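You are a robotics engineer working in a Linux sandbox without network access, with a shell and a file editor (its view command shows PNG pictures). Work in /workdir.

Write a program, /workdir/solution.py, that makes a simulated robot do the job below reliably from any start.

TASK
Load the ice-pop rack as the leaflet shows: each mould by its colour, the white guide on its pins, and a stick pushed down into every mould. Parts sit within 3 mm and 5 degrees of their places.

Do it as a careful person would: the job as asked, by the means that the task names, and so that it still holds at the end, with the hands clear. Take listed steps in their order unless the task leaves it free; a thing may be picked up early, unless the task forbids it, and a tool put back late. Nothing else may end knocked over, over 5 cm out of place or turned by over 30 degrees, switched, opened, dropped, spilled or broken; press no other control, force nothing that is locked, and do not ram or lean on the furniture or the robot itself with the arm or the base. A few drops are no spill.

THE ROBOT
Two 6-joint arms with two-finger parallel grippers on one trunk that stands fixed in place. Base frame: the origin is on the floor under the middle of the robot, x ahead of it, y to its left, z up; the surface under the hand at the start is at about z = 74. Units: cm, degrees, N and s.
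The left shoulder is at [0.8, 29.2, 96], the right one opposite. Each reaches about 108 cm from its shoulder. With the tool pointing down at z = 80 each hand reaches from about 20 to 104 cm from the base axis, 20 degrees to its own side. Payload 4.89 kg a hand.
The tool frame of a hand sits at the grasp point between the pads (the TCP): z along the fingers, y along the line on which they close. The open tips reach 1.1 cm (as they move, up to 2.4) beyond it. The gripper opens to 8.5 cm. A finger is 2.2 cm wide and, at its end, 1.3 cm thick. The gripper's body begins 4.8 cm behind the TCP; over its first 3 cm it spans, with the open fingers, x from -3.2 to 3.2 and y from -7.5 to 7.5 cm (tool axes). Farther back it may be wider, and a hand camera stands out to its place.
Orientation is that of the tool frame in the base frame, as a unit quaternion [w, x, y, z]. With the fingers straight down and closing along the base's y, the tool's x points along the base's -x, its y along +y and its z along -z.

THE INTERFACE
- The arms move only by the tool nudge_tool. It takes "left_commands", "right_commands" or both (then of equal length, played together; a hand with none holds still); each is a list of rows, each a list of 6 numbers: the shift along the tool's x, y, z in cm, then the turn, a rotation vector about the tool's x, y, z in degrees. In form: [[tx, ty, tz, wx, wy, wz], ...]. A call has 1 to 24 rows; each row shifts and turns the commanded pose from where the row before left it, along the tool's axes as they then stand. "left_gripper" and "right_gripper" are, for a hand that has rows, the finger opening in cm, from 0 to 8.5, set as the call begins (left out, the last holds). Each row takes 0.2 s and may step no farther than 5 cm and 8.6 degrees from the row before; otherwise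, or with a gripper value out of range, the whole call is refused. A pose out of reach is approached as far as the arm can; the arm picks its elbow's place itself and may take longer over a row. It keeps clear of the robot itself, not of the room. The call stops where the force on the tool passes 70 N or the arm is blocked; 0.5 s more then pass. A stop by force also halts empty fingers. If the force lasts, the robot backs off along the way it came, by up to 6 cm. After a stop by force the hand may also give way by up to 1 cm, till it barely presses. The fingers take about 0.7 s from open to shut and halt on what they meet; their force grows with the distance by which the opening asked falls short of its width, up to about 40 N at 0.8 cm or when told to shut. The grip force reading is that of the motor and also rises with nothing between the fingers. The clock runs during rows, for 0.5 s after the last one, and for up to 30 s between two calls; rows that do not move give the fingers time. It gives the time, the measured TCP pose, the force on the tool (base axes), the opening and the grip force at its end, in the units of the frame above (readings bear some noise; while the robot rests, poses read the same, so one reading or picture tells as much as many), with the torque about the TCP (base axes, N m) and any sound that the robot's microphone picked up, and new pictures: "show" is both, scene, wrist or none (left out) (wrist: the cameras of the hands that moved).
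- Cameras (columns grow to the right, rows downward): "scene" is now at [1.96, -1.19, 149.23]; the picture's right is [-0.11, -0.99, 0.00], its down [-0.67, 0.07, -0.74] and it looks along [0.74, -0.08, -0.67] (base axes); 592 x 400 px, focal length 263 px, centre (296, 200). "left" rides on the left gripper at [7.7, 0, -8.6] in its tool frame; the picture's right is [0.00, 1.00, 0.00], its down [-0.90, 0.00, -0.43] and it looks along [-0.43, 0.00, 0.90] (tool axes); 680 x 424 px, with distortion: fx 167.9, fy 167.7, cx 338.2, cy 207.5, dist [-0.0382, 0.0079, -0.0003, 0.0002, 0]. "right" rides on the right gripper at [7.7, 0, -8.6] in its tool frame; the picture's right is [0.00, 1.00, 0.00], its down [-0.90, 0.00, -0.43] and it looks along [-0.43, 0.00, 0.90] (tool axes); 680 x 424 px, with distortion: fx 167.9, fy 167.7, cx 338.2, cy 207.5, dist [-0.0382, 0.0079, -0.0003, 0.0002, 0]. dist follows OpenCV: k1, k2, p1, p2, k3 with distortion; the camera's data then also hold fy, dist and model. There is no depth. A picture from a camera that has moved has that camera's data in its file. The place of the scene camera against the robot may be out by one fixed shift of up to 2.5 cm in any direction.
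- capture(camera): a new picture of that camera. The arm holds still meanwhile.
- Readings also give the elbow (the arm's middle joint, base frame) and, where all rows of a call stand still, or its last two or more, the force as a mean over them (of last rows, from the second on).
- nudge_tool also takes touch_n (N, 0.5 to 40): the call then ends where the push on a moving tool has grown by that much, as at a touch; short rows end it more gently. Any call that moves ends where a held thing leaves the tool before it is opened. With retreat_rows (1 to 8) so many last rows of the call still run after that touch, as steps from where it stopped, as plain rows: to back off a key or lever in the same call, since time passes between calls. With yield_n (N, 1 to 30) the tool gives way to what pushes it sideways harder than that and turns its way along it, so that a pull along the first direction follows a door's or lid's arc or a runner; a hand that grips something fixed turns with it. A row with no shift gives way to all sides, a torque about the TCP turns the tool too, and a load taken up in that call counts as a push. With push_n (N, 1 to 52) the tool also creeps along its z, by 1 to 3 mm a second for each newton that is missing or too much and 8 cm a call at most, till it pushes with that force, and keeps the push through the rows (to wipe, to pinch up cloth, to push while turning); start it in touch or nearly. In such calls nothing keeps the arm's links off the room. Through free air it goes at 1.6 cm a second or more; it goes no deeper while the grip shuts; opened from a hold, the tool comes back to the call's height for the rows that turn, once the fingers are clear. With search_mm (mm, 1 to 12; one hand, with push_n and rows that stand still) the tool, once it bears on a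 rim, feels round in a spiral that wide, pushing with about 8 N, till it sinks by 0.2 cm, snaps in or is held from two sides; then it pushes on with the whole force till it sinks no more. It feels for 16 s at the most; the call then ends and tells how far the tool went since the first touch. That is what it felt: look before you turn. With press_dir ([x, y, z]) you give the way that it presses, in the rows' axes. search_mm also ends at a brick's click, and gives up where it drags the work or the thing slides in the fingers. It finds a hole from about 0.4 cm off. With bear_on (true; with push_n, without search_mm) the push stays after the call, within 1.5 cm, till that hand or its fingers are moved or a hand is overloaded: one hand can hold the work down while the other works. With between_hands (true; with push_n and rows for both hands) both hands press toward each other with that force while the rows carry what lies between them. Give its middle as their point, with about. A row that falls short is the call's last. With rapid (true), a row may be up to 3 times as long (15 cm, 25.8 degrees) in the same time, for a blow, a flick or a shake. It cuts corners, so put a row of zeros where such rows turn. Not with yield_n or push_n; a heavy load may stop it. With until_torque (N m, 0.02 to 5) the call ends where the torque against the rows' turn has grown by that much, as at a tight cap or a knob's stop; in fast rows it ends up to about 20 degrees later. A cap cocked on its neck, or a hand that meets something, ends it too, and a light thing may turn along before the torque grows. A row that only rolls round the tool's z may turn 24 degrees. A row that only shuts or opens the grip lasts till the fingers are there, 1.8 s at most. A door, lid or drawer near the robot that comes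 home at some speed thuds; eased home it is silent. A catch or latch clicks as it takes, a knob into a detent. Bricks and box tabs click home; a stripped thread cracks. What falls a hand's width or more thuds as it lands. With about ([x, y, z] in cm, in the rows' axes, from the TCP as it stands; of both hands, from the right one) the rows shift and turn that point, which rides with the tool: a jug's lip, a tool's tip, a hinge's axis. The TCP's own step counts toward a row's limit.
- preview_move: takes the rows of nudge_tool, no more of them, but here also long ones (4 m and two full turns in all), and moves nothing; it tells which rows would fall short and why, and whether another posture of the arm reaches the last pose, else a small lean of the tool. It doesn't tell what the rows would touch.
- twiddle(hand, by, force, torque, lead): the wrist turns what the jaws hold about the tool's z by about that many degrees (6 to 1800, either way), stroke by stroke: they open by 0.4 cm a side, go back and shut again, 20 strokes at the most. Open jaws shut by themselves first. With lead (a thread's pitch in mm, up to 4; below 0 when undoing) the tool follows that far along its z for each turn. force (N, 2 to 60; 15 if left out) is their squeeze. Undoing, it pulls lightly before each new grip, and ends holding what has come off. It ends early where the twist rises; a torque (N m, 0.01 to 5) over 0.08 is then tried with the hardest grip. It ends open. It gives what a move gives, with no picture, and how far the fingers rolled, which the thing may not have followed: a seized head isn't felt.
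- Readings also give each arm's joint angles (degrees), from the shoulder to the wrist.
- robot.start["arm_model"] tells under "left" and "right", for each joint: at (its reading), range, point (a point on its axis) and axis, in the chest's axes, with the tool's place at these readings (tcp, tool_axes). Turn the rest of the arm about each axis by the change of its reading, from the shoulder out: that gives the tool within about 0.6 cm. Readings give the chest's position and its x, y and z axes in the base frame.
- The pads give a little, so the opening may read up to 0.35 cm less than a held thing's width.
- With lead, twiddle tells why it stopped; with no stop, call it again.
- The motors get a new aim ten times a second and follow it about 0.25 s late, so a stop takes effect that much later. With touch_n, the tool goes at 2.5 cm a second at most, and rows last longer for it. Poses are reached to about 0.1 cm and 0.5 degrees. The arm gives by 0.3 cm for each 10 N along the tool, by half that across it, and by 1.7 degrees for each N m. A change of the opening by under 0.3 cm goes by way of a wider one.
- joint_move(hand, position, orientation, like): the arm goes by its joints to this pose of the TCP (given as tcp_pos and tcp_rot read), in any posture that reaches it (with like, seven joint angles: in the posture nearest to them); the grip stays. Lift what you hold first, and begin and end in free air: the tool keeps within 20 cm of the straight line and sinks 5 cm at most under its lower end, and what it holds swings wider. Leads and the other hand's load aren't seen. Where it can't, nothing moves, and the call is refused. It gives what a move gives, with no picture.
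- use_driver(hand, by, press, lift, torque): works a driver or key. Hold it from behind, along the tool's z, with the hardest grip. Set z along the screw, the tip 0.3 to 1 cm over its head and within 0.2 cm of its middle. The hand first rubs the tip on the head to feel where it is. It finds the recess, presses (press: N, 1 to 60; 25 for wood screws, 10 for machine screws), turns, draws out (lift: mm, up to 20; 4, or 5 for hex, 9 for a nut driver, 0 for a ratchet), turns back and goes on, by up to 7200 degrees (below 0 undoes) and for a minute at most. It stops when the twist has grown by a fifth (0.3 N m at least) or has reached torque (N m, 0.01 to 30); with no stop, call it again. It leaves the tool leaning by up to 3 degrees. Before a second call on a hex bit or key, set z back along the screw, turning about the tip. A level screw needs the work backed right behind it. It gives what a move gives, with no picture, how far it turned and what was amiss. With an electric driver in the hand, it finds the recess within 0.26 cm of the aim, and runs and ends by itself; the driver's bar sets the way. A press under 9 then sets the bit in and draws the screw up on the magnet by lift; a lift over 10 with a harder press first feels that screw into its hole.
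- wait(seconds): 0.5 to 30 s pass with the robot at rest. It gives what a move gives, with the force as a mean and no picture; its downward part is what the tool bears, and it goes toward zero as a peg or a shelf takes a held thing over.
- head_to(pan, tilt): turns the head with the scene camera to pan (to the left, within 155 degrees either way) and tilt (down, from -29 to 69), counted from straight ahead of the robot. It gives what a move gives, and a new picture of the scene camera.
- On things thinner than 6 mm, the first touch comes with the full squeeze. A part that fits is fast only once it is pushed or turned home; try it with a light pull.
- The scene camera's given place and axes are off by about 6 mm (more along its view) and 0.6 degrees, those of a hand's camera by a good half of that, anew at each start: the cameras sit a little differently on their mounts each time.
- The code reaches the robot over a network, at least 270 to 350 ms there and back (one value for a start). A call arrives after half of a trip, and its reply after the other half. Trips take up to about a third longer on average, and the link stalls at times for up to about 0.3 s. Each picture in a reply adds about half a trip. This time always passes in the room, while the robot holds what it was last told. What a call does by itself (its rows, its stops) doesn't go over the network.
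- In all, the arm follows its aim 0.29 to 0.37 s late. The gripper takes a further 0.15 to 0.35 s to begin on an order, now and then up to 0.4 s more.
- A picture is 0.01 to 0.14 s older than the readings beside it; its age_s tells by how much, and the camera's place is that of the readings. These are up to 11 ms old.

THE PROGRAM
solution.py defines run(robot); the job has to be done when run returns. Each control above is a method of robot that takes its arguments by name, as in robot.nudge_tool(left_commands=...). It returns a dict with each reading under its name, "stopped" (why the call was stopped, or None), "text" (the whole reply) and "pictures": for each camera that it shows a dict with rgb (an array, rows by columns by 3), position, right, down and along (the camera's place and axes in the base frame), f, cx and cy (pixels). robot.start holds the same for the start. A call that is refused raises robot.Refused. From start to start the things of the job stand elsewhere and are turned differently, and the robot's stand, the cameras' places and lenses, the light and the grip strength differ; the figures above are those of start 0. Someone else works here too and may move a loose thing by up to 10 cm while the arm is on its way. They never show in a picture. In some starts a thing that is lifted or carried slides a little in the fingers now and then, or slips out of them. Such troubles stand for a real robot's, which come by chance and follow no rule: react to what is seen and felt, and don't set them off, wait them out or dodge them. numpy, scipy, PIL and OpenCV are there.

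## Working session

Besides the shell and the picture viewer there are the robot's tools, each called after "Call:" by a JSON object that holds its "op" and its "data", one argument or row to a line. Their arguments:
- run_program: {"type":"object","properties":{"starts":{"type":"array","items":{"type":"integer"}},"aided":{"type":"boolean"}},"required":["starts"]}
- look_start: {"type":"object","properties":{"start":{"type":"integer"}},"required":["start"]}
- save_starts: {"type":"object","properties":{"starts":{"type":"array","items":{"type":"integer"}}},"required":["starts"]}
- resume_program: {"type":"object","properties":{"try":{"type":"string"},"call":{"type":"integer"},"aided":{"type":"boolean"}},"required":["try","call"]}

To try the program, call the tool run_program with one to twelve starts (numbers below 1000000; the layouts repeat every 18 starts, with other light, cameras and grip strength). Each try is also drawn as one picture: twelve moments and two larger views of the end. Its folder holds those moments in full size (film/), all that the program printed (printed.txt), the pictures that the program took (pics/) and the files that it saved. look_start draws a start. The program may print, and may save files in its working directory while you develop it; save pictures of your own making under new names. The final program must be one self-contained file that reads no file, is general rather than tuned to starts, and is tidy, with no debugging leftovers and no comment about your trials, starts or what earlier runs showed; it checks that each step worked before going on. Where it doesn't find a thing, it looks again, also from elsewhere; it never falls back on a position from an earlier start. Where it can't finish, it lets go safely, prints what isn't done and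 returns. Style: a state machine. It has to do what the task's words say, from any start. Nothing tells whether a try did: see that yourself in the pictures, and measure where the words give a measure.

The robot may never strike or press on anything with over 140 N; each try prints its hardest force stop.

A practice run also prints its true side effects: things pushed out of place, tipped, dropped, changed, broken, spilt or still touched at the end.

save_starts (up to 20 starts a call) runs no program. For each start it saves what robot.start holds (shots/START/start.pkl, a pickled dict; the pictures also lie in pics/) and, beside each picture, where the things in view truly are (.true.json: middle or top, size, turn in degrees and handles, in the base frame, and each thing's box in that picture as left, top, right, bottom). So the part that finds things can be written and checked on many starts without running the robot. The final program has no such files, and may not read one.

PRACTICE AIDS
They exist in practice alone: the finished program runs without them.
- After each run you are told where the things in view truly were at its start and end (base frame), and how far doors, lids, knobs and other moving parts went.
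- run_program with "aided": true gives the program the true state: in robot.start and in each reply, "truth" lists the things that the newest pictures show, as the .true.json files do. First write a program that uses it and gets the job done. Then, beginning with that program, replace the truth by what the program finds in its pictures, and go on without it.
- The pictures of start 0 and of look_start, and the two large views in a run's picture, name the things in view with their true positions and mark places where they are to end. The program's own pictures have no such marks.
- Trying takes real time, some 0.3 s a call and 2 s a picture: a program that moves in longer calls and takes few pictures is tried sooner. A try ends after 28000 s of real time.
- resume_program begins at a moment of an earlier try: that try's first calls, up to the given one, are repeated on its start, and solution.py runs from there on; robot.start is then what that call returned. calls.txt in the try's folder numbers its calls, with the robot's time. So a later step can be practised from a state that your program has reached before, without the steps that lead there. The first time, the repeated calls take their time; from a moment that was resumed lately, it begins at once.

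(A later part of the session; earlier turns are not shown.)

```bash
cd /workdir && cat src/40_plan.py
```

```text
# ------------------------------------------------------------------------------ planning

LOOK_HEIGHT = 19.0        # the least of an empty hand that looks round
STRANGER_HEIGHT = 19.0    # assumed for whatever stands on the table and is not of this job
RELAY_COST = 4.0          # of setting a thing down on the way, to take it anew
RECKLESS_COST = 30.0      # a way to a thing that is astray isn't taken from here on
BLAME_COST = 2.5          # of a grasp like one that has failed on the same thing
BARE_X = 6.3              # where the guide is bare, between its handle and its outer slots


@dataclass
class Hold:
    """A family of grasps: one for each hand, side, tilt and twist."""
    grip: float           # the point between the pads, above the thing's foot
    back: float           # the tool's origin behind that point
    cost: float = 0.0
    tilts: tuple = tuple(range(-55, 56, 5))
    twists: tuple = (0,)
    low: bool = False     # for a thing that lies: back is the height of the pads' lowest corner over its middle


@dataclass
class Handling:
    """How a kind of thing is held and carried."""
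    holds: tuple
    play: float           # the open fingers' room
    sideways: float       # the cost of closing along the longer side
    look: float           # the hand's height over its grip for the last look
    carry: float          # the foot's height above the table
    hover: float          # the foot's height over its entry for the last look
    touch: float          # N
    weight: float         # N


FAR_TILTS = tuple(side * tilt for side in (-1, 1) for tilt in np.arange(30, 51, 2.5))
PRESS_TILTS = (-30, -15, 15, 30, 45, 60)
LOW_TILTS = tuple(side * tilt for side in (-1, 1) for tilt in (*range(40, 80, 5), *range(80, 141, 10)))


def low_holds(back, grips):
    return tuple(Hold(grip, back, 1.5 * rank, LOW_TILTS, low=True) for rank, grip in enumerate(grips))


HANDLING = {
    "mould": Handling((Hold(9.1, 0.5), *low_holds(-0.8, (8.4, 6.8, 4.5, 2.0))),
                      play=1.3, sideways=4, look=6.0, carry=13.4, hover=1.2, touch=4.0, weight=1.0),
    "guide": Handling((Hold(2.4, 1.1, twists=(0, -8, 8, -16, 16)), Hold(2.6, 1.6, 1.5, FAR_TILTS, range(-24, 25, 8))),
                      play=2.0, sideways=-3, look=7.0, carry=13.4, hover=1.2, touch=5.0, weight=2.0),
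    "stick": Handling((Hold(10.4, 1.6), *low_holds(0.3, (10.4, 8.9, 7.3, 5.7))),
                      play=1.3, sideways=5, look=5.5, carry=16.8, hover=2.2, touch=3.0, weight=0.0),
}
ENTRIES = {"mould": SIZE["rack"][2], "guide": PIN_TOP, "stick": GUIDE_SEAT + SIZE["guide"][2]}


@dataclass
class Grasp:
    """A hold on a thing: tool is the tool's pose in the thing's frame, carry its height on the way."""
    hand: str
    tool: Pose
    grip: float
    width: float
    opening: float
    carry: float
    low: bool
    cost: float

    def on(self, pose):
        return pose @ self.tool

    def way(self, pose):
        """The way in and out: along a thing that may stand in a hole, else upward between the pads."""
        way, across = pose.R[:, 2] if pose.lean < STANDING else UP, self.on(pose).R[:, 1]
        return unit(way - across * (way @ across))

    def over(self, pose):
        tool, way = self.on(pose), self.way(pose)
        return tool.shifted(way * max(self.carry - tool.p[2], 2) / max(way[2], 0.5))

    def resembles(self, other):
        return self.hand == other.hand and np.linalg.norm(rotvec_of(self.tool.R.T @ other.tool.R)) < 12


@dataclass
class Transfer:
    """A thing's way to a place in the rack or on the table; it slides the last bit if let go short."""
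    thing: Thing
    grasp: Grasp
    goal: Thing
    cost: float
    short: float = 0.0
    tries: int = 0

    def tool_for(self, height, offset=(0, 0)):
        """The tool's pose that has the held thing over its goal, its foot at that height."""
        over = (self.goal.pose @ Pose((*offset, 0))).raised(height - self.seat + self.short)
        return over @ self.thing.local.inverse()

    @property
    def seat(self):
        """The height of the thing's foot above the table where it is let go."""
        return self.goal.pose.p[2] - TABLE_Z + self.short

    @property
    def entry(self):
        """The height at which the foot meets something if it is off its aim."""
        return ENTRIES[self.thing.kind] if self.goal.carrier else self.seat

    @property
    def ends_lying(self):
        return self.goal.carrier is None and (self.thing.kind == "stick" or self.goal.pose.lean > STANDING)


@functools.cache
def grasps_of(kind):
    """Every way to hold a thing with the pads on two of its sides."""
    size, how, grasps = HANDLE if kind == "guide" else SIZE[kind], HANDLING[kind], []
    for hold in how.holds:
        for hand, yaw, tilt, twist in itertools.product(HANDS, (0, 90, 180, 270), hold.tilts, hold.twists):
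            lengthwise = yaw % 180 != 0
            width, axes = size[0] if lengthwise else size[1], tool_axes(yaw + twist, tilt)
            if hold.low:
                inward = unit(axes[:, 2] * [1, 1, 0])
                corner = axes @ (np.sign(axes[:, 0] @ inward) * FINGER_WIDTH / 2, 0, finger_reach(width))
                offset, cost = corner + hold.back * inward, abs(abs(tilt) - 50) / 12
            else:
                offset, cost = hold.back * axes[:, 2], (tilt / 20) ** 2 + 0.03 * abs(tilt) + abs(twist) / 6
                cost += lengthwise * how.sideways - min(how.sideways, 0)
            tool, cost = Pose(hold.grip * UP - offset, axes), cost + hold.cost + 0.04 * max(0, -tilt)
            if lengthwise or not (twist or (hold.low and kind == "stick")):
                carry = TABLE_Z + how.carry + tool.p[2]
                grasps.append(Grasp(hand, tool, hold.grip, width, width + how.play, carry, hold.low, cost))
    return grasps


class Space:
    """The room as the arms have to know it."""

    def __init__(self, arms, table, boxes):
        self.arms, self.table, self.boxes = arms, table, boxes

    def gaps(self, balls):
        """The least distances of the balls from known things, the wall and strange things."""
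        centres, radii = balls[:, :3], balls[:, 3]
        heights = centres[:, 2] - radii - TABLE_Z
        low = heights < STRANGER_HEIGHT + 3
        known = wall = strange = np.inf
        if low.any():
            known = min((self.boxes.distance(centres[low]) - radii[low]).min(), heights.min())
        if self.table:
            wall = (centres[:, 1] - radii).min() - self.table.wall
        if self.table and low.any():
            beside = self.table.from_strangers(centres[low]) - radii[low]
            strange = np.maximum(beside, heights[low] - STRANGER_HEIGHT).min()
        return known, wall, strange

    def check(self, hand, pose, opening, least=0.1):
        """The cost of a hand's pose and its joint angles; the cost is infinite where it can't be."""
        solution = self.arms[hand].solve(pose)
        if solution is None:
            return np.inf, None
        angles, links = solution
        balls = hand_balls(opening)
        known, wall, strange = self.gaps(np.c_[pose(balls[:, :3]), balls[:, 3]])
        arm_known, arm_wall, arm_strange = self.gaps(links)
        known, wall, strange = min(known, arm_known - 0.3), min(wall, arm_wall), min(strange, arm_strange)
        if known < least or wall < 0.5:
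            return np.inf, angles
        cost = 3 * max(0, 0.7 - known) + 2 * max(0, 2.0 - wall) + 2 * max(0, 1.5 - strange)
        cramped = max(0, 26 - angles[2]) / 5 + max(0, abs(angles[4] - 90) - 55) / 4 + max(0, abs(angles[5]) - 150) / 20
        return cost + cramped, angles

    def visit_cost(self, grasp, pose):
        """The cost of coming down with that grasp to a thing at that pose."""
        tool, over = grasp.on(pose), grasp.over(pose)
        if self.arms[grasp.hand].solve(over) is None:
            return np.inf
        cost, low = self.check(grasp.hand, tool, grasp.opening)
        if not np.isfinite(cost):
            return cost
        cost = max(cost, self.check(grasp.hand, tool, grasp.width)[0])
        extra, high = self.check(grasp.hand, over, grasp.opening)
        return np.inf if abs(high[5] - low[5]) > 90 else cost + extra / 2

    def picks(self, kind, pose, limit=np.inf, blamed=()):
        """The grasps that can take a thing from its pose, with their costs, the cheapest first."""
        picks = [(g.cost + self.visit_cost(g, pose) + BLAME_COST * sum(map(g.resembles, blamed)), g)
                 for g in grasps_of(kind) if g.cost < limit and (pose.lean > ASKEW or not g.low)]
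        return sorted((pick for pick in picks if pick[0] < limit), key=lambda pick: pick[0])

    def presses(self, thing, blamed):
        """Like picks, for the shut fingers that press on a thing from above to drag it."""
        pose, size, picks = thing.pose, SIZE[thing.kind], []
        rise = np.abs(pose.R[2, :2]) @ size[:2] / 2 + 0.3
        for hand, grip, yaw, tilt in itertools.product(HANDS, np.linspace(1.2, size[2] - 1.2, 5), range(0, 360, 20), PRESS_TILTS):
            axes = tool_axes(yaw, tilt)
            tool = Pose(pose(grip * UP) + rise * UP - axes @ (np.sign(tilt) * FINGER_WIDTH / 2, 0, finger_reach(0)), axes)
            cost = abs(tilt) / 25 + abs(grip - size[2] / 2) / 3 + abs(wrap(yaw)) / 180
            grasp = Grasp(hand, pose.inverse() @ tool, grip, 0, 0, TABLE_Z + LOOK_HEIGHT + 2, True, cost)
            picks.append((cost + self.visit_cost(grasp, pose) + BLAME_COST * sum(map(grasp.resembles, blamed)), grasp))
        return sorted((pick for pick in picks if np.isfinite(pick[0])), key=lambda pick: pick[0])[:60]

    def floor(self, points):
        """The height of the table, or of the known thing on it, under each point."""
        eye = points[0] + FAR / 2 * UP
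        rays = unit(points - eye)
        return np.maximum(eye[2] + self.boxes.ranges(eye, rays) * rays[:, 2], TABLE_Z)

    def slides(self, thing):
        """Where a thing that lies can be dragged to without meeting anything or falling, the nearest first."""
        balls, middle = thing.boxes()[0].balls(), thing.pose([SIZE[thing.kind][2] / 2 * UP])

        def margins(shift):
            centres = balls[:, :3] + shift
            return np.array([(self.boxes.distance(centres + 0.5 * UP) - balls[:, 3]).min(), self.table.from_edges(centres).min() - 3,
                             self.table.from_strangers(centres).min() - 3, self.floor(middle + shift)[0] - self.floor(middle)[0] + 1])

        least, shifts = np.minimum(margins(0) - 0.1, (0.3, 0, 0, 0)), []
        for heading in range(0, 360, 30):
            way = [length * turn_z(heading) @ unit(thing.pose.R[:, 2] * [1, 1, 0]) for length in range(1, 17)]
            shifts += list(itertools.takewhile(lambda shift: (margins(shift) >= least).all(), way))[3::4]
        return [Thing("place", thing.pose.shifted(shift)) for shift in sorted(shifts, key=np.linalg.norm)]

    def beds(self, thing):
        """Level places where a thing can be laid, with the same side up as now, the handiest first."""
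        size, side, beds = SIZE[thing.kind], int(np.abs(thing.pose.R[2, :2]).argmax()), []
        points = Grid((52, -56), (100, 44), 3.0).points(TABLE_Z).reshape(-1, 3)
        points = sorted(points, key=lambda point: min(math.dist(point, arm.base) for arm in self.arms.values()))
        for axes in laid(np.arange(0, 360, 45), [90] * 8, [90 * side] * 8):
            flat, found = Pose(size[side] / 2 * UP, axes) @ Pose(-size[2] / 2 * UP), []
            under = Box(block(flat, size).pose, np.array(size) / 2 + 1.2).lattice(5)
            for point in points:
                if len(found) < 6 and all(math.dist(point[:2], other[:2]) > 10 for other in found):
                    floor = self.floor(under + point)
                    if (np.ptp(floor) < 0.7 and self.table.from_edges(under + point).min() > 2
                            and self.table.from_strangers(under + point).min() > 2):
                        found.append(np.r_[point[:2], floor.max()])
            beds += [Thing("place", flat.shifted(point)) for point in found]
        return beds

    def best_transfer(self, thing, picks, goals, limit=np.inf):
        """The cheapest of the picks that can also set the thing down at a goal; of seats, best the first."""
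        best = None
        extras = [1.5 * rank if goal.carrier else RELAY_COST * (1 + (goal.pose.lean > STANDING)) for rank, goal in enumerate(goals)]
        for (cost, grasp), (extra, goal) in itertools.product(picks, zip(extras, goals)):
            shorts = (0, 2, 4) if grasp.low and thing.kind == "stick" and goal.carrier else (0,)
            for local, short in itertools.product(both_ways(goal.local), shorts) if cost + extra < limit else ():
                place = replace(goal, local=local)
                total = cost + extra + 1.5 * short + abs(grasp.on(place.pose).yaw) / 180
                total += self.visit_cost(grasp, place.pose.raised(short))
                if total < limit and not grasp.width:
                    total += self.check(grasp.hand, grasp.on(between(thing.pose, place.pose, 0.5)), 0)[0]
                if total < limit:
                    best, limit = Transfer(thing, grasp, place, total, short), total
        return best

    def free_spots(self, kind, count=24):
        """Places on the bare table where a thing has room to stand, well apart, the handiest first."""
        points = Grid((50, -60), (106, 40), 2.0).points(TABLE_Z).reshape(-1, 3)
        spots, yaw = [], 90 if kind == "guide" else 0
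        outline = oblong(SIZE[kind], 1, ANY, (9, 5), span=1).at(upright(0, 0, 0, yaw)).points
        for point in points[np.argsort(np.linalg.norm(points[:, :2] - (75, -10), axis=1))]:
            rim = np.vstack([outline + point, point + UP])
            if (len(spots) < count and all(np.linalg.norm(point - spot.pose.p) > 5 for spot in spots)
                    and self.table.from_edges(rim).min() > 2.5 and self.table.from_strangers(rim).min() > 3
                    and self.boxes.distance(rim).min() > 2.0):
                spots.append(Thing("place", upright(*point, yaw)))
        return spots

    def best_relay(self, thing, picks, stops, later, goals, limit=np.inf):
        """The first leg of the cheapest way over one of the stops; later is the space of the second."""
        best = None
        for stop in stops:
            first = self.best_transfer(thing, picks, [stop], limit)
            left = limit - first.cost if first else 0
            second = later.best_transfer(thing, later.picks(thing.kind, stop.pose, left), goals, left)
            if second:
                limit = first.cost + second.cost
                best = replace(first, cost=limit)
        return best

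    def vantage(self, target, hands=HANDS, yaw=0, distance=22):
        """The hand and pose from which a hand camera sees the target best, or None."""
        best, lowest = None, np.inf
        for hand, swing, tilt, slant, extra in itertools.product(
                hands, (0, -20, 20, -40, 40), (0, 15, 30, 45), (5, -10, 22), (0, 6, 14)):
            cost = abs(swing) / 15 + tilt / 15 + abs(slant - 5) / 15 + extra / 4
            axes = tool_axes(yaw + swing, tilt)
            pose = Pose(target - axes @ (CAMERA_AT + (distance + extra) * turn([0, -slant, 0])[:, 2]), axes)
            if cost < lowest and pose.p[2] > TABLE_Z + LOOK_HEIGHT:
                cost += self.check(hand, pose, FULL_OPENING, least=1.5)[0]
                if cost < lowest:
                    best, lowest = (hand, pose), cost
        return best

    def route(self, hand, start, end, balls):
        """Poses that lead the hand, with its balls, from start to end through free air, or None."""
        base = self.arms[hand].base
        routes = [[start, end]]
        for inward, lift in ((0, 4), (8, 0), (0, 8), (8, 5), (18, 3), (28, 8)):
            shift = [lift * UP + inward * unit((base - p.p) * [1, 1, 0]) for p in (start, end)]
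            away = np.array([0, inward / 2 if hand == "right" else 0, 0])
            routes.append([start, start.shifted(shift[0] + away), end.shifted(shift[1] + away), end])
        best, lowest = None, np.inf
        for rank, corners in enumerate(routes):
            for rounds in (0, -1, 1):
                poses = []
                for k, (a, b) in enumerate(zip(corners, corners[1:])):
                    poses += glide(a, b, rounds=rounds if k == len(corners) // 2 - 1 else 0)
                cost = rank + self._route_cost(hand, [start] + poses, balls)
                if cost < lowest:
                    best, lowest = poses, cost
                if np.isfinite(cost):
                    break
            if lowest <= rank + 1:
                break
        return best

    def _route_cost(self, hand, poses, balls):
        poses = poses[:1] + [p for a, b in zip(poses, poses[1:]) for p in (between(a, b, 0.5), b)]
        solutions = [self.arms[hand].solve(p, least_bend=9) for p in poses]
        if any(s is None for s in solutions[1:]):
            return np.inf
        if np.abs(np.diff([s[0][5] for s in solutions if s is not None])).max(initial=0) > 90:
            return np.inf
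        gaps = np.array([self.gaps(np.vstack([np.c_[p(balls[:, :3]), balls[:, 3]], s[1]]))
                         for p, s in zip(poses, solutions) if s is not None])
        allowed = np.min([gaps[0] - 0.2, np.maximum(gaps[-1] - 0.2, (0, 0.3, -FAR)), (0.9, 1.5, 1.5)], 0)
        short = np.maximum(allowed - gaps.min(0), 0)
        return np.inf if short[:2].any() else 3 * short[2]


def between(start, end, share, rounds=0):
    """A pose on the way. The turn is split into one about the vertical and the rest, so that
    an upright load stays upright."""
    swing = wrap(end.yaw - start.yaw) + 360 * rounds
    rest = rotvec_of((turn_z(swing) @ start.R).T @ end.R)
    return Pose(start.p + share * (end.p - start.p), turn_z(share * swing) @ start.R @ turn(share * rest))


def glide(start, end, step=4.6, rounds=0):
    """Poses, one for each row, from start to end with a soft start and stop."""
    angle = 100 * np.linalg.norm(rotvec_of(start.R.T @ between(start, end, 0.01, rounds).R))
    work = max(np.linalg.norm(end.p - start.p) / step, angle / 7.4)
    weights = np.ones(math.ceil(work + 1) if work > 0.5 else 1)
    weights[[0, -1]] = 0.5
    return [between(start, end, share, rounds) for share in np.cumsum(weights) / weights.sum()]


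class Planner:
    """Chooses what to move next, and how."""

    def __init__(self, world, arms):
        self.world, self.arms = world, arms
        self.blamed = collections.defaultdict(list)

    def space(self, without=(), extra=()):
        return Space(self.arms, self.world.table, self.world.boxes(without, extra))

    def blame(self, transfer):
        self.blamed[transfer.thing].append(transfer.grasp)

    def stops(self, thing):
        """Where a thing can be stood on the table."""
        return self.space([thing]).free_spots(thing.kind)

    def plan(self, steps):
        """The next transfer: of a thing that is astray if there is a way, else in the leaflet's order."""
        kind = steps[0][0].kind
        steps = [[thing for thing in step if thing.pose] for step in steps if step[0].kind == kind]
        astray = [thing for thing in steps[0] if thing.pose.lean > ASKEW and kind != "guide"]
        transfer = self.early_transfer() if kind == "mould" else None
        for thing in astray:
            transfer = transfer or self.rescue(thing)
        for step in steps:
            transfer = transfer or self.next_transfer([thing for thing in step if thing not in astray])
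        return transfer

    def next_transfer(self, things, limit=np.inf):
        """The best way on for one of the things: straight into the rack, or first stood on the table."""
        best = None
        for relayed, thing in itertools.product((False, True), things):
            if limit < (RELAY_COST + 2 if relayed else 1) or (relayed and thing.kind == "stick"):
                continue
            space, seats = self.space([thing]), self.world.seats(thing, self.world.rack)
            picks = space.picks(thing.kind, thing.pose, limit, self.blamed[thing])
            way = (space.best_relay(thing, picks, self.stops(thing), space, seats, limit) if relayed
                   else space.best_transfer(thing, picks, seats, limit))
            best, limit = (way, way.cost) if way else (best, limit)
        return best

    def rescue(self, thing):
        """The best way on for a thing that is astray. Either end of a stick that lies may become its top."""
        best, limit, chosen = None, RECKLESS_COST, thing.pose
        flipped = thing.pose @ Pose(SIZE[thing.kind][2] * UP, turn([180, 0, 0]))
        ends = [chosen, flipped] if thing.kind == "stick" and chosen.lean > STANDING else [chosen]
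        for way, end in itertools.product(("carry", "lay", "drag"), ends):
            thing.put(end)
            if way == "carry" or limit > 2 * RELAY_COST + 2:
                transfer = self.next_transfer([thing], limit) if way == "carry" else self.shift(thing, way == "drag", limit)
                best, limit, chosen = (transfer, transfer.cost, end) if transfer else (best, limit, chosen)
        thing.put(chosen)
        return best

    def shift(self, thing, dragged, limit):
        """A way to drag a thing that lies, or to lay it down, where it can be taken well."""
        space, blamed = self.space([thing]), self.blamed[thing]
        goals = self.world.seats(thing, self.world.rack) + (self.stops(thing)[:12] if thing.kind == "mould" else [])
        beds = space.beds(thing)
        if dragged:
            return space.best_relay(thing, space.presses(thing, blamed), space.slides(thing), space, goals + beds[::3], limit)
        return space.best_relay(thing, space.picks(thing.kind, thing.pose, limit, blamed), beds, space, goals, limit)

    def early_transfer(self):
        """Where the loaded rack would bar the arm from the guide, a move of it to a better spot."""
        world, guide = self.world, self.world.guide
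        loaded = [block(world.rack.pose @ upright(x, y, MOULD_SEAT, 90), SIZE["mould"]) for x, y in PLACES]
        later, now = self.space([guide] + world.moulds, loaded), self.space([guide])
        if guide.pose is None or later.picks("guide", guide.pose):
            return None
        picks = now.picks("guide", guide.pose, blamed=self.blamed[guide])
        return now.best_relay(guide, picks, self.stops(guide), later, world.seats(guide, world.rack))

    def way_back(self, transfer):
        """A way to set down a thing that is held, or None."""
        thing = transfer.thing
        return self.space([thing]).best_transfer(thing, [(0, transfer.grasp)], self.stops(thing))

    def lookout(self, transfer):
        """Where a thing is carried to: over its goal or, a stick, to where it has bare white behind its tip."""
        thing, grasp, rack = transfer.thing, transfer.grasp, self.world.rack
        tool = transfer.tool_for(HANDLING[thing.kind].carry)
        if thing.kind != "stick" or transfer.goal.carrier is not rack:
            return tool
        eye, tip, space = tool(CAMERA_AT), tool(thing.local.p), self.space([thing])
        behind = eye + (tip - eye) * (eye[2] - TABLE_Z - transfer.entry) / (eye[2] - tip[2])
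        poses = [tool.shifted(rack.pose((x, 0, transfer.entry)) - behind) for x in (-BARE_X, BARE_X)]
        costs = [space.check(grasp.hand, pose, grasp.width)[0] + math.dist(pose.p, tool.p) / 5 for pose in poses]
        return poses[np.argmin(costs)] if np.isfinite(min(costs)) else tool
```

```bash
cd /workdir && cat src/50_rig.py src/52_body.py src/60_job.py; cat build.sh
```

```text
# ----------------------------------------------------------------------------- the robot

ROWS_PER_CALL = 24


class Rig:
    """The robot, moved through poses of its tools in the base frame."""

    def __init__(self, robot):
        self.robot, self.reading = robot, robot.start
        self.aim = {hand: self.pose(hand) for hand in HANDS}

    def pose(self, hand):
        w, x, y, z = self.reading[f"{hand}_tcp_rot"]
        return Pose(self.reading[f"{hand}_tcp_pos"], Rotation.from_quat([x, y, z, w]).as_matrix())

    def opening(self, hand):
        return self.reading[f"{hand}_opening"]

    def force(self, hand):
        return np.array(self.reading.get(f"{hand}_mean force") or self.reading[f"{hand}_contact_force"])

    @property
    def touched(self):
        """Whether the last move ended at a touch that it was told to stop at."""
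        return "row's line" in (self.reading["stopped"] or "")

    def follow(self, hand, poses, rest=0, opening=None, touch=None, look=False):
        """Play a row for each pose and then rest; True where the hand got to the last pose."""
        start = self.aim[hand]
        aims = [start] + poses + (poses[-1:] or [start]) * rest
        steps = [a.inverse() @ b for a, b in zip(aims, aims[1:])]
        rows = [[round(float(v), 5) for v in (*s.p, *rotvec_of(s.R))] for s in steps]
        options = {f"{hand}_gripper": opening, "touch_n": touch}
        options = {name: float(value) for name, value in options.items() if value is not None}
        while rows:
            batch, rows = rows[:ROWS_PER_CALL], rows[ROWS_PER_CALL:]
            show = "wrist" if look and not rows else "none"
            self.reading = self.robot.nudge_tool(**{f"{hand}_commands": batch}, show=show, **options)
            options.pop(f"{hand}_gripper", None)
            if self.reading["stopped"]:
                break
        return self._track_aim(hand, start, aims[-1], 0.7 * look)

    def _track_aim(self, hand, start, end, trust):
        """Keep the aim equal to the robot's commanded pose, which no reading gives."""
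        now, stopped = self.pose(hand), self.reading["stopped"]
        slip = rotvec_of(end.R.T @ now.R)
        if self.touched:
            way = unit(end.p - start.p)
            self.aim[hand] = start.shifted(way * ((now.p - start.p) @ way))
        elif stopped or np.linalg.norm(now.p - end.p) > 2.0 or np.linalg.norm(slip) > 5.0:
            self.aim[hand] = now
        else:
            self.aim[hand] = Pose(end.p + trust * (now.p - end.p), end.R @ turn(trust * slip))
            return True
        return False

    def move(self, hand, pose, step=4.6, **options):
        return self.follow(hand, glide(self.aim[hand], pose, step), **options)

    def sink(self, hand, depths, touch, up=UP):
        """Go straight down, to one of the depths with each row; True where nothing was touched."""
        return self.follow(hand, [self.aim[hand].shifted(-depth * up) for depth in depths], rest=1, touch=touch)

    def rise(self, hand, height, up=UP, **options):
        """Go straight up, gently at first, till the tool is at that height."""
        start = self.aim[hand]
        length = max(0, height - start.p[2]) / max(up[2], 0.5)
        poses = [start.shifted(by * up) for by in (0.2, 0.6, 1.4) if by < length] or [start]
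        return self.follow(hand, poses + glide(poses[-1], start.shifted(length * up), step=3.0), **options)

    def grips(self, hand, width):
        """Whether the shut fingers stand as far apart as a thing of that width keeps them."""
        if self.reading["stopped"] and not self.touched:
            self.follow(hand, [], rest=4)
        return 0.4 * width < self.opening(hand) < width + 0.6

    def set_fingers(self, hand, opening):
        self.follow(hand, [], rest=4, opening=opening)

    def picture(self, hand):
        """The picture that the last move brought, else a new one."""
        if hand not in (self.reading.get("pictures") or {}):
            self.follow(hand, [], rest=2, look=True)
        return self.reading["pictures"][hand]


PARKING = {"left": Pose((40, 45, 108), tool_axes(0, 0)), "right": Pose((31, -35, 120), tool_axes(0, 0))}


class Body:
    """The robot in its world: it travels along planned routes and takes views."""

    def __init__(self, robot, world):
        self.rig, self.world = Rig(robot), world
        self.planner = Planner(world, {hand: Arm(hand, robot.start) for hand in HANDS})
        self.cameras = {hand: Camera(robot.start["pictures"][hand]) for hand in HANDS}
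        self.grippers = {hand: Thing("gripper", self.rig.pose(hand)) for hand in HANDS}

    def load(self, hand):
        return [thing for thing in self.world.things() if thing.carrier is self.grippers[hand]]

    def view(self, hand):
        picture = self.rig.picture(hand)
        self.grippers[hand].put(self.rig.pose(hand))
        return View(picture, self.cameras[hand], self.rig.pose(hand), self.rig.opening(hand))

    def _route(self, hand, start, end, opening):
        load = self.load(hand)
        balls = [hand_balls(opening)] + [box.balls() for thing in load for box in thing.boxes(thing.local)]
        return self.planner.space(load).route(hand, start, end, np.vstack(balls))

    def _go(self, hand, pose, opening=None, look=False):
        start, width = self.rig.aim[hand], self.rig.opening(hand) if opening is None else opening
        route = self._route(hand, start, pose, width)
        if route is None:
            legs = [self._route(hand, start, PARKING[hand], width), self._route(hand, PARKING[hand], pose, width)]
            route = None if None in legs else legs[0] + legs[1]
        return route is not None and self.rig.follow(hand, route, rest=2 * look, opening=opening, look=look)

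    def park(self, hand):
        return np.linalg.norm(self.rig.pose(hand).p - PARKING[hand].p) < 2 or self._go(hand, PARKING[hand])

    def travel(self, hand, pose, opening=None, look=False):
        """Take the hand to a pose, once the other one is out of the way; True where it got there."""
        return self.park(HANDS[hand == "left"]) and self._go(hand, pose, opening, look)

    def views_from(self, stations):
        """A view from each empty hand and pose that can be reached."""
        return [self.view(hand) for hand, pose in filter(None, stations)
                if not self.load(hand) and self.travel(hand, pose, FULL_OPENING, look=True)]

    def views_of(self, target, hands=HANDS, yaws=(0,), distance=23):
        space, hands = self.planner.space(), [hand for hand in hands if not self.load(hand)]
        return self.views_from([space.vantage(target, hands, yaw, distance) for yaw in yaws])

    def views_round(self, target, radius, distance, bearing=0):
        """Views of a point from places round it, far enough apart to tell its height."""
        space, hands = self.planner.space(), [hand for hand in HANDS if not self.load(hand)]
        offsets = [turn_z(bearing + angle) @ (radius, 0, 0) for angle in (-45, -135, 135, 45)]
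        stations = [space.vantage(target + offset * (0.7, 1, 0), hands, 0, distance) for offset in offsets]
        return self.views_from(sorted(filter(None, stations), key=lambda station: station[0]))


# ------------------------------------------------------------------------------- the job

OVERVIEWS = [(hand, Pose((x, y, 104), tool_axes(0, 0))) for hand, y in (("left", 20), ("right", -20)) for x in (64, 86)]
SIDE_VIEWS = [(hand, Pose((x, y, 100), tool_axes(0, tilt)))
              for hand, y in (("right", -32), ("right", 0), ("left", 6), ("left", 34)) for x, tilt in ((72, 0), (90, 20))]
ROUND_ABOUT = (70, 0, -70)
TRIAL_OFFSETS = [(0, 0), (0, 0), (0.3, 0), (-0.3, 0), (0, 0.25), (0, -0.25)]
MOST_SETBACKS = 30
GUARD = 8.0               # N that end a descent through what should be free air
GIVE = 0.015              # cm that the arm gives for each N across the tool


class State(Enum):
    SURVEY = "survey"
    CHOOSE = "choose"
    APPROACH = "approach"
    GRASP = "grasp"
    DRAG = "drag"
    CARRY = "carry"
    INSERT = "insert"
    RELEASE = "release"
    TURN_BACK = "turn_back"
    LET_GO = "let_go"
    SEARCH = "search"
    INSPECT = "inspect"
    LEAVE = "leave"
    DONE = "done"


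class Job:
    """The state machine: each state is a method that returns the next state."""

    def __init__(self, robot):
        self.world = World()
        self.body = Body(robot, self.world)
        self.rig, self.planner = self.body.rig, self.body.planner
        self.transfer = None
        self.setbacks = 0
        self.sought = set()

    def run(self):
        state = State.SURVEY
        while state is not State.DONE:
            state = getattr(self, state.value)()

    def setback(self, trouble, state):
        print(trouble)
        self.setbacks += 1
        return state if self.setbacks < MOST_SETBACKS else State.LEAVE

    def elsewhere(self, stations):
        """The stations, moved aside once there were setbacks, so that no look is the same as before."""
        aside = turn_z(100 * self.setbacks) @ (4, 0, 0) * (self.setbacks > 0)
        return [(hand, pose.shifted(aside)) for hand, pose in stations]

    # ---- shorthands for the transfer in hand

    @property
    def thing(self):
        return self.transfer.thing

    @property
    def hand(self):
        return self.transfer.grasp.hand

    @property
    def how(self):
        return HANDLING[self.thing.kind]

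    def loaded(self):
        return self.transfer is not None and bool(self.body.load(self.hand))

    def holding(self):
        return self.rig.grips(self.hand, self.transfer.grasp.width)

    def withdraw(self, up=UP, **options):
        return self.rig.rise(self.hand, self.transfer.grasp.carry, up, **options)

    def foot_height(self):
        return (self.rig.pose(self.hand) @ self.thing.local).p[2] - TABLE_Z

    def in_place(self, tool, slack, least=0.5):
        """Whether the newest picture shows the thing where that pose of the tool grips it; else draw back."""
        thing, grasp = self.thing, self.transfer.grasp
        there = self.world.track(thing, self.body.view(self.hand), least)
        if there is not False and math.dist(grasp.on(thing.pose).p, tool.p) < slack:
            return True
        self.withdraw(grasp.way(thing.pose))
        if there is False:
            self.world.forget(thing.root)
        return False

    def missed(self):
        """Draw back from a thing that couldn't be taken; it is sought anew, with what it stands in."""
        thing = self.thing
        self.withdraw(self.transfer.grasp.way(thing.pose))
        self.planner.blame(self.transfer)
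        self.world.forget(thing.root if thing.root is not thing and len(self.planner.blamed[thing]) % 2 else thing)
        return self.setback(f"The {thing.name} wasn't gripped.", State.CHOOSE)

    def lost(self):
        self.thing.put(self.rig.pose(self.hand) @ self.thing.local)
        self.world.forget(self.thing)
        self.withdraw()
        return self.setback(f"The {self.thing.name} left the fingers.", State.CHOOSE)

    # ---- the states

    def survey(self):
        """Find all parts, the cameras' mounts, the colours and the free parts of the table."""
        world, body = self.world, self.body
        views = body.views_from(self.elsewhere(OVERVIEWS))
        if not world.find_missing(views):
            views += body.views_from(self.elsewhere(SIDE_VIEWS))
            world.find_missing(views)
        world.table = Table(views, world.things())
        if world.rack.pose is not None:
            views += body.views_of(world.rack.pose(TOP["rack"] * UP), ["right"], ROUND_ABOUT)
        for thing in (world.guide, world.holder):
            views += body.views_of(thing.pose.p, ["right"], distance=28) if thing.pose else []
        if world.moulds:
            middle = np.mean([mould.pose(TOP["mould"] * UP) for mould in world.moulds], 0)
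            views += body.views_of(middle, ["left"], ROUND_ABOUT, distance=21)
        world.calibrate(views, list(body.cameras.values()))
        if not world.find_missing(views):
            self.setbacks += MOST_SETBACKS // 4
            return self.setback("Not all parts were found.", State.SURVEY)
        world.read_colours(views)
        world.table = Table(views, world.things())
        return State.CHOOSE

    def choose(self):
        """Plan the next transfer, in the leaflet's order."""
        steps = self.world.steps_left()
        if self.world.missing.keys() - self.sought:
            return State.SEARCH
        if self.world.rack.pose is None:
            return State.LEAVE
        if self.loaded():
            return State.CARRY
        if not steps:
            return State.INSPECT
        self.transfer = self.planner.plan(steps)
        if self.transfer:
            return State.APPROACH
        for thing in steps[0]:
            self.world.forget(thing.root)
        self.sought.clear()
        self.setbacks += MOST_SETBACKS // 3
        return self.setback(f"No way was found to move the {steps[0][0].name}.", State.CHOOSE)

    def approach(self):
        """Bring the open hand over the thing and down, looking each time whether it is still there."""
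        thing, grasp = self.thing, self.transfer.grasp
        planned = thing.pose
        if not self.body.travel(self.hand, grasp.over(planned), grasp.opening, look=True):
            self.planner.blame(self.transfer)
            return self.setback(f"The hand didn't get to the {thing.name}.", State.CHOOSE)
        if self.in_place(grasp.on(planned), 1.0):
            tool = grasp.on(thing.pose).shifted(self.how.look * grasp.way(thing.pose))
            if not self.rig.move(self.hand, tool, step=2.0, rest=2, touch=GUARD, look=True):
                return self.missed()
            if self.in_place(grasp.on(planned), 1.0):
                return State.GRASP
        return self.setback(f"The {thing.name} isn't where it was.", State.CHOOSE)

    def grasp(self):
        """Close on the thing and lift it."""
        thing, grasp, hand = self.thing, self.transfer.grasp, self.hand
        tool, up, origin = grasp.on(thing.pose), grasp.way(thing.pose), (thing.local, thing.carrier)
        if not self.reach(tool, up):
            return self.missed()
        if not grasp.width:
            return State.DRAG
        if not self.in_place(tool, 0.5, least=0.3):
            return self.setback(f"The {thing.name} isn't where it was.", State.CHOOSE)
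        miss = self.rig.pose(hand).inverse()(tool.p)
        self.rig.set_fingers(hand, 0.0)
        if self.holding():
            thing.local, thing.carrier = grasp.tool.inverse().shifted(miss * [1, 0, 1]), self.body.grippers[hand]
            if self.lift(tool.p[2] + 1.2, up) and self.lift(grasp.carry, up):
                return State.CARRY
            if not self.holding():
                return self.lost()
            self.rig.move(hand, tool, step=1.0, touch=4.0)
            thing.local, thing.carrier = origin
        self.rig.set_fingers(hand, grasp.opening)
        return self.missed()

    def reach(self, tool, up):
        """Bring the open fingers round the thing; round one that lies, on till they touch what it lies on."""
        hand, depths = self.hand, np.linspace(0, self.how.look - 1.0, 11)
        self.rig.move(hand, tool.shifted(depths[-1] * up))
        free = self.rig.sink(hand, depths[1:], 4.0, up)
        if not self.transfer.grasp.low:
            return free and self.rig.move(hand, tool, rest=2, look=True)
        if free:
            self.rig.sink(hand, np.arange(0.1, 1.25, 0.1), 2.0, up)
        return (self.rig.pose(hand).p - tool.p) @ up < 0.4

    def lift(self, height, up):
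        """Lift the thing; False where it stays behind or something else comes along with it."""
        self.rig.rise(self.hand, height, up, rest=5)
        return self.holding() and -self.rig.force(self.hand)[2] < self.how.weight + 1.2

    def drag(self):
        """Press on the thing with the shut fingers and draw it along; then it is sought anew."""
        thing, goal = self.thing, self.transfer.goal
        pressing = self.rig.aim[self.hand].raised(-0.15)
        self.rig.move(self.hand, pressing, rest=2)
        self.rig.move(self.hand, pressing.shifted(goal.pose.p - thing.pose.p), step=0.5, touch=GUARD)
        self.withdraw()
        self.planner.blame(self.transfer)
        thing.put(goal.pose)
        self.world.forget(thing)
        return self.setback(f"The {thing.name} had to be dragged.", State.CHOOSE)

    def carry(self):
        """Bring the thing near its goal and measure both; once more where it had moved in the fingers."""
        for _ in range(3):
            arrived = self.body.travel(self.hand, self.planner.lookout(self.transfer), look=True)
            if not self.holding():
                return self.lost()
            if not arrived:
                return self.setback(f"The {self.thing.name} didn't get to its goal.", State.TURN_BACK)
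            foot, trouble = self.thing.local.p, self.take_sight()
            if trouble or math.dist(foot, self.thing.local.p) < 0.8:
                return trouble or State.INSERT
        return State.INSERT

    def take_sight(self):
        """Measure the thing in the fingers and what it goes into; gives the next state where that has gone."""
        view, grasp, target = self.body.view(self.hand), self.transfer.grasp, self.transfer.goal.carrier
        if self.thing.kind != "stick":
            self.world.track_held(self.thing, view, grasp)
        elif target is self.world.rack:
            self.world.track_tip(self.thing, view, grasp)
        if target and self.world.track(target, view) is False:
            self.withdraw()
            self.world.forget(target)
            return self.setback(f"The {target.name} isn't where it was.", State.CHOOSE)
        return None

    def insert(self):
        """Lower the thing till it stands at its goal; where it meets something sooner, draw back and try anew."""
        thing, hand, transfer = self.thing, self.hand, self.transfer
        hover, thin = transfer.entry + self.how.hover, thing.kind == "stick"
        self.rig.move(hand, transfer.tool_for(self.how.carry), step=3.0)
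        free = self.rig.move(hand, transfer.tool_for(hover), step=2.0, rest=2, touch=GUARD, look=True)
        if not self.holding():
            return self.lost()
        if not free:
            self.withdraw()
            return self.setback(f"Something is in the way of the {thing.name}.", State.TURN_BACK)
        trouble = None if thin else self.take_sight()
        if trouble:
            return trouble
        self.rig.move(hand, transfer.tool_for(hover - 0.4, TRIAL_OFFSETS[transfer.tries]), rest=2)
        self.lower()
        if not self.holding():
            return self.lost()
        height = self.foot_height()
        if height < transfer.seat + (2.2 if thin else 0.5):
            return State.RELEASE
        print(f"The {thing.name} stopped {height - transfer.seat:.1f} cm above its place.")
        if thin and 0.6 < abs(height - transfer.entry + 0.3) < 2.3:
            thing.local = thing.local @ Pose((transfer.entry - height) * UP)
        self.withdraw()
        transfer.tries += 1
        if transfer.tries < len(TRIAL_OFFSETS):
            return State.CARRY
        return self.setback(f"The {thing.name} didn't go into its place.", State.TURN_BACK)

    def lower(self):
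        """Down till the thing bears on something, slowly where it enters and where it arrives."""
        seat, entry = self.transfer.seat, self.transfer.entry
        heights = [self.foot_height()]
        while heights[-1] > seat - 0.5:
            slow = entry - 1.2 < heights[-1] < entry + 1.0 or heights[-1] < seat + 1.1
            heights.append(heights[-1] - (0.15 if slow else 0.45))
        unloaded = self.rig.force(self.hand)
        for _ in range(6):
            depths = self.foot_height() - np.array(heights)
            self.rig.sink(self.hand, depths[depths > 0.05], self.how.touch)
            if not self.holding() or self.press(unloaded) or self.foot_height() < seat - 0.9:
                return

    def press(self, unloaded):
        """A few small steps down that give way to sideways pushes; True where the thing bears."""
        push = np.zeros(3)
        for _ in range(4):
            self.rig.move(self.hand, self.rig.aim[self.hand].shifted(GIVE * push * [1, 1, 0] - 0.15 * UP), rest=3)
            push = self.rig.force(self.hand) - unloaded
            if push[2] > min(max(self.how.touch, 1.5 * math.hypot(*push[:2])), 3 * self.how.touch):
                return True
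        return False

    def release(self):
        """Let go, draw back and see whether the thing stands where it should.

        A thing that wasn't felt to be home counts as loose, and so is put in once more.
        """
        thing, goal = self.thing, self.transfer.goal
        home = self.foot_height() < self.transfer.seat - self.transfer.short + 0.5
        self.rig.set_fingers(self.hand, self.transfer.grasp.opening)
        thing.put(goal.pose, goal.carrier if home else None)
        self.withdraw(rest=2, look=True)
        if self.transfer.ends_lying or self.world.stands(thing, self.body.view(self.hand)) is False:
            self.world.forget(thing)
            return self.setback(f"The {thing.name} doesn't stand where it was let go.", State.CHOOSE)
        return State.CHOOSE if home else self.setback(f"The {thing.name} may not be home.", State.CHOOSE)

    def turn_back(self):
        """Choose a place to set the thing down, so that it can be taken another way."""
        self.planner.blame(self.transfer)
        back = self.planner.way_back(self.transfer) if self.transfer.goal.carrier is self.world.rack else None
        self.transfer = back or self.transfer
        return State.CARRY if back else State.LET_GO

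    def let_go(self):
        """Lower the thing onto whatever is under it and open the fingers."""
        self.rig.sink(self.hand, np.arange(0.4, self.foot_height() + 0.8, 0.4), self.how.touch)
        self.rig.set_fingers(self.hand, self.transfer.grasp.opening)
        return self.lost()

    def search(self):
        """Look for a thing that has been moved or lost: round where it was, then all over the table."""
        world, body = self.world, self.body
        thing = min((thing for thing in world.missing if thing not in self.sought), key=lambda thing: thing.kind == "stick")
        middle = world.missing[thing].p * [1, 1, 0] + (TABLE_Z + 4) * UP
        if (self.look_for(thing, body.views_round(middle, 13, 27, 30 * self.setbacks), middle, (20, 20))
                or self.look_for(thing, body.views_from(self.elsewhere(OVERVIEWS + SIDE_VIEWS)), WORK_MIDDLE, WORK_RADIUS)):
            del world.missing[thing]
            return State.CHOOSE
        self.sought.add(thing)
        return self.setback(f"The {thing.name} wasn't found again.", State.CHOOSE)

    def look_for(self, thing, views, middle, radius):
        """Seek the thing upright in the views; else guess how it has fallen, and see from closer by whether that is so."""
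        if not views or self.world.find(thing, views, middle, radius):
            return bool(views)
        pose, close = self.world.guess(thing, views, middle, radius) if thing.kind in HANDLING else None, []
        for bearing in (45, 0) if pose else ():
            centre = pose(SIZE[thing.kind][2] / 2 * UP)
            close += self.body.views_round(centre, 10, 21, bearing)
            pose = self.world.guess(thing, close or views, centre, (8, 8))
            if self.world.accept(thing, pose, close or views):
                return True
        return thing.kind == "stick" and self.world.find_in_slot(thing, views, least=0.1)

    def inspect(self):
        """See that every stick stands in its slot; one that doesn't show from two sides is sought."""
        unseen = self.world.sticks
        for bearing in (0, 45):
            views = self.body.views_round(self.world.rack.pose(GUIDE_SEAT * UP), 14, 22, bearing)
            unseen = [stick for stick in self.world.sticks_not_seen(views) if stick in unseen] if views else []
            if not unseen:
                return State.LEAVE
        self.world.forget(unseen[0])
        self.setbacks += MOST_SETBACKS // 6
        return self.setback("A stick doesn't show in its slot.", State.CHOOSE)

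    def leave(self):
        """Take the hands away and tell what isn't done."""
        if self.loaded():
            return State.LET_GO
        for hand in HANDS:
            self.body.park(hand)
        left = [thing.name for step in self.world.steps_left() for thing in step]
        print("Not in the rack: " + ", ".join(left) if left else "The rack is loaded.")
        return State.DONE


def run(robot):
    Job(robot).run()
#!/bin/bash
# build.sh [dev files...]: solution.py = src/*.py (+ dev files)
cd /workdir; cat src/*.py "$@" > solution.py; python3 -c "import ast;ast.parse(open('solution.py').read())" && wc -l solution.py
```

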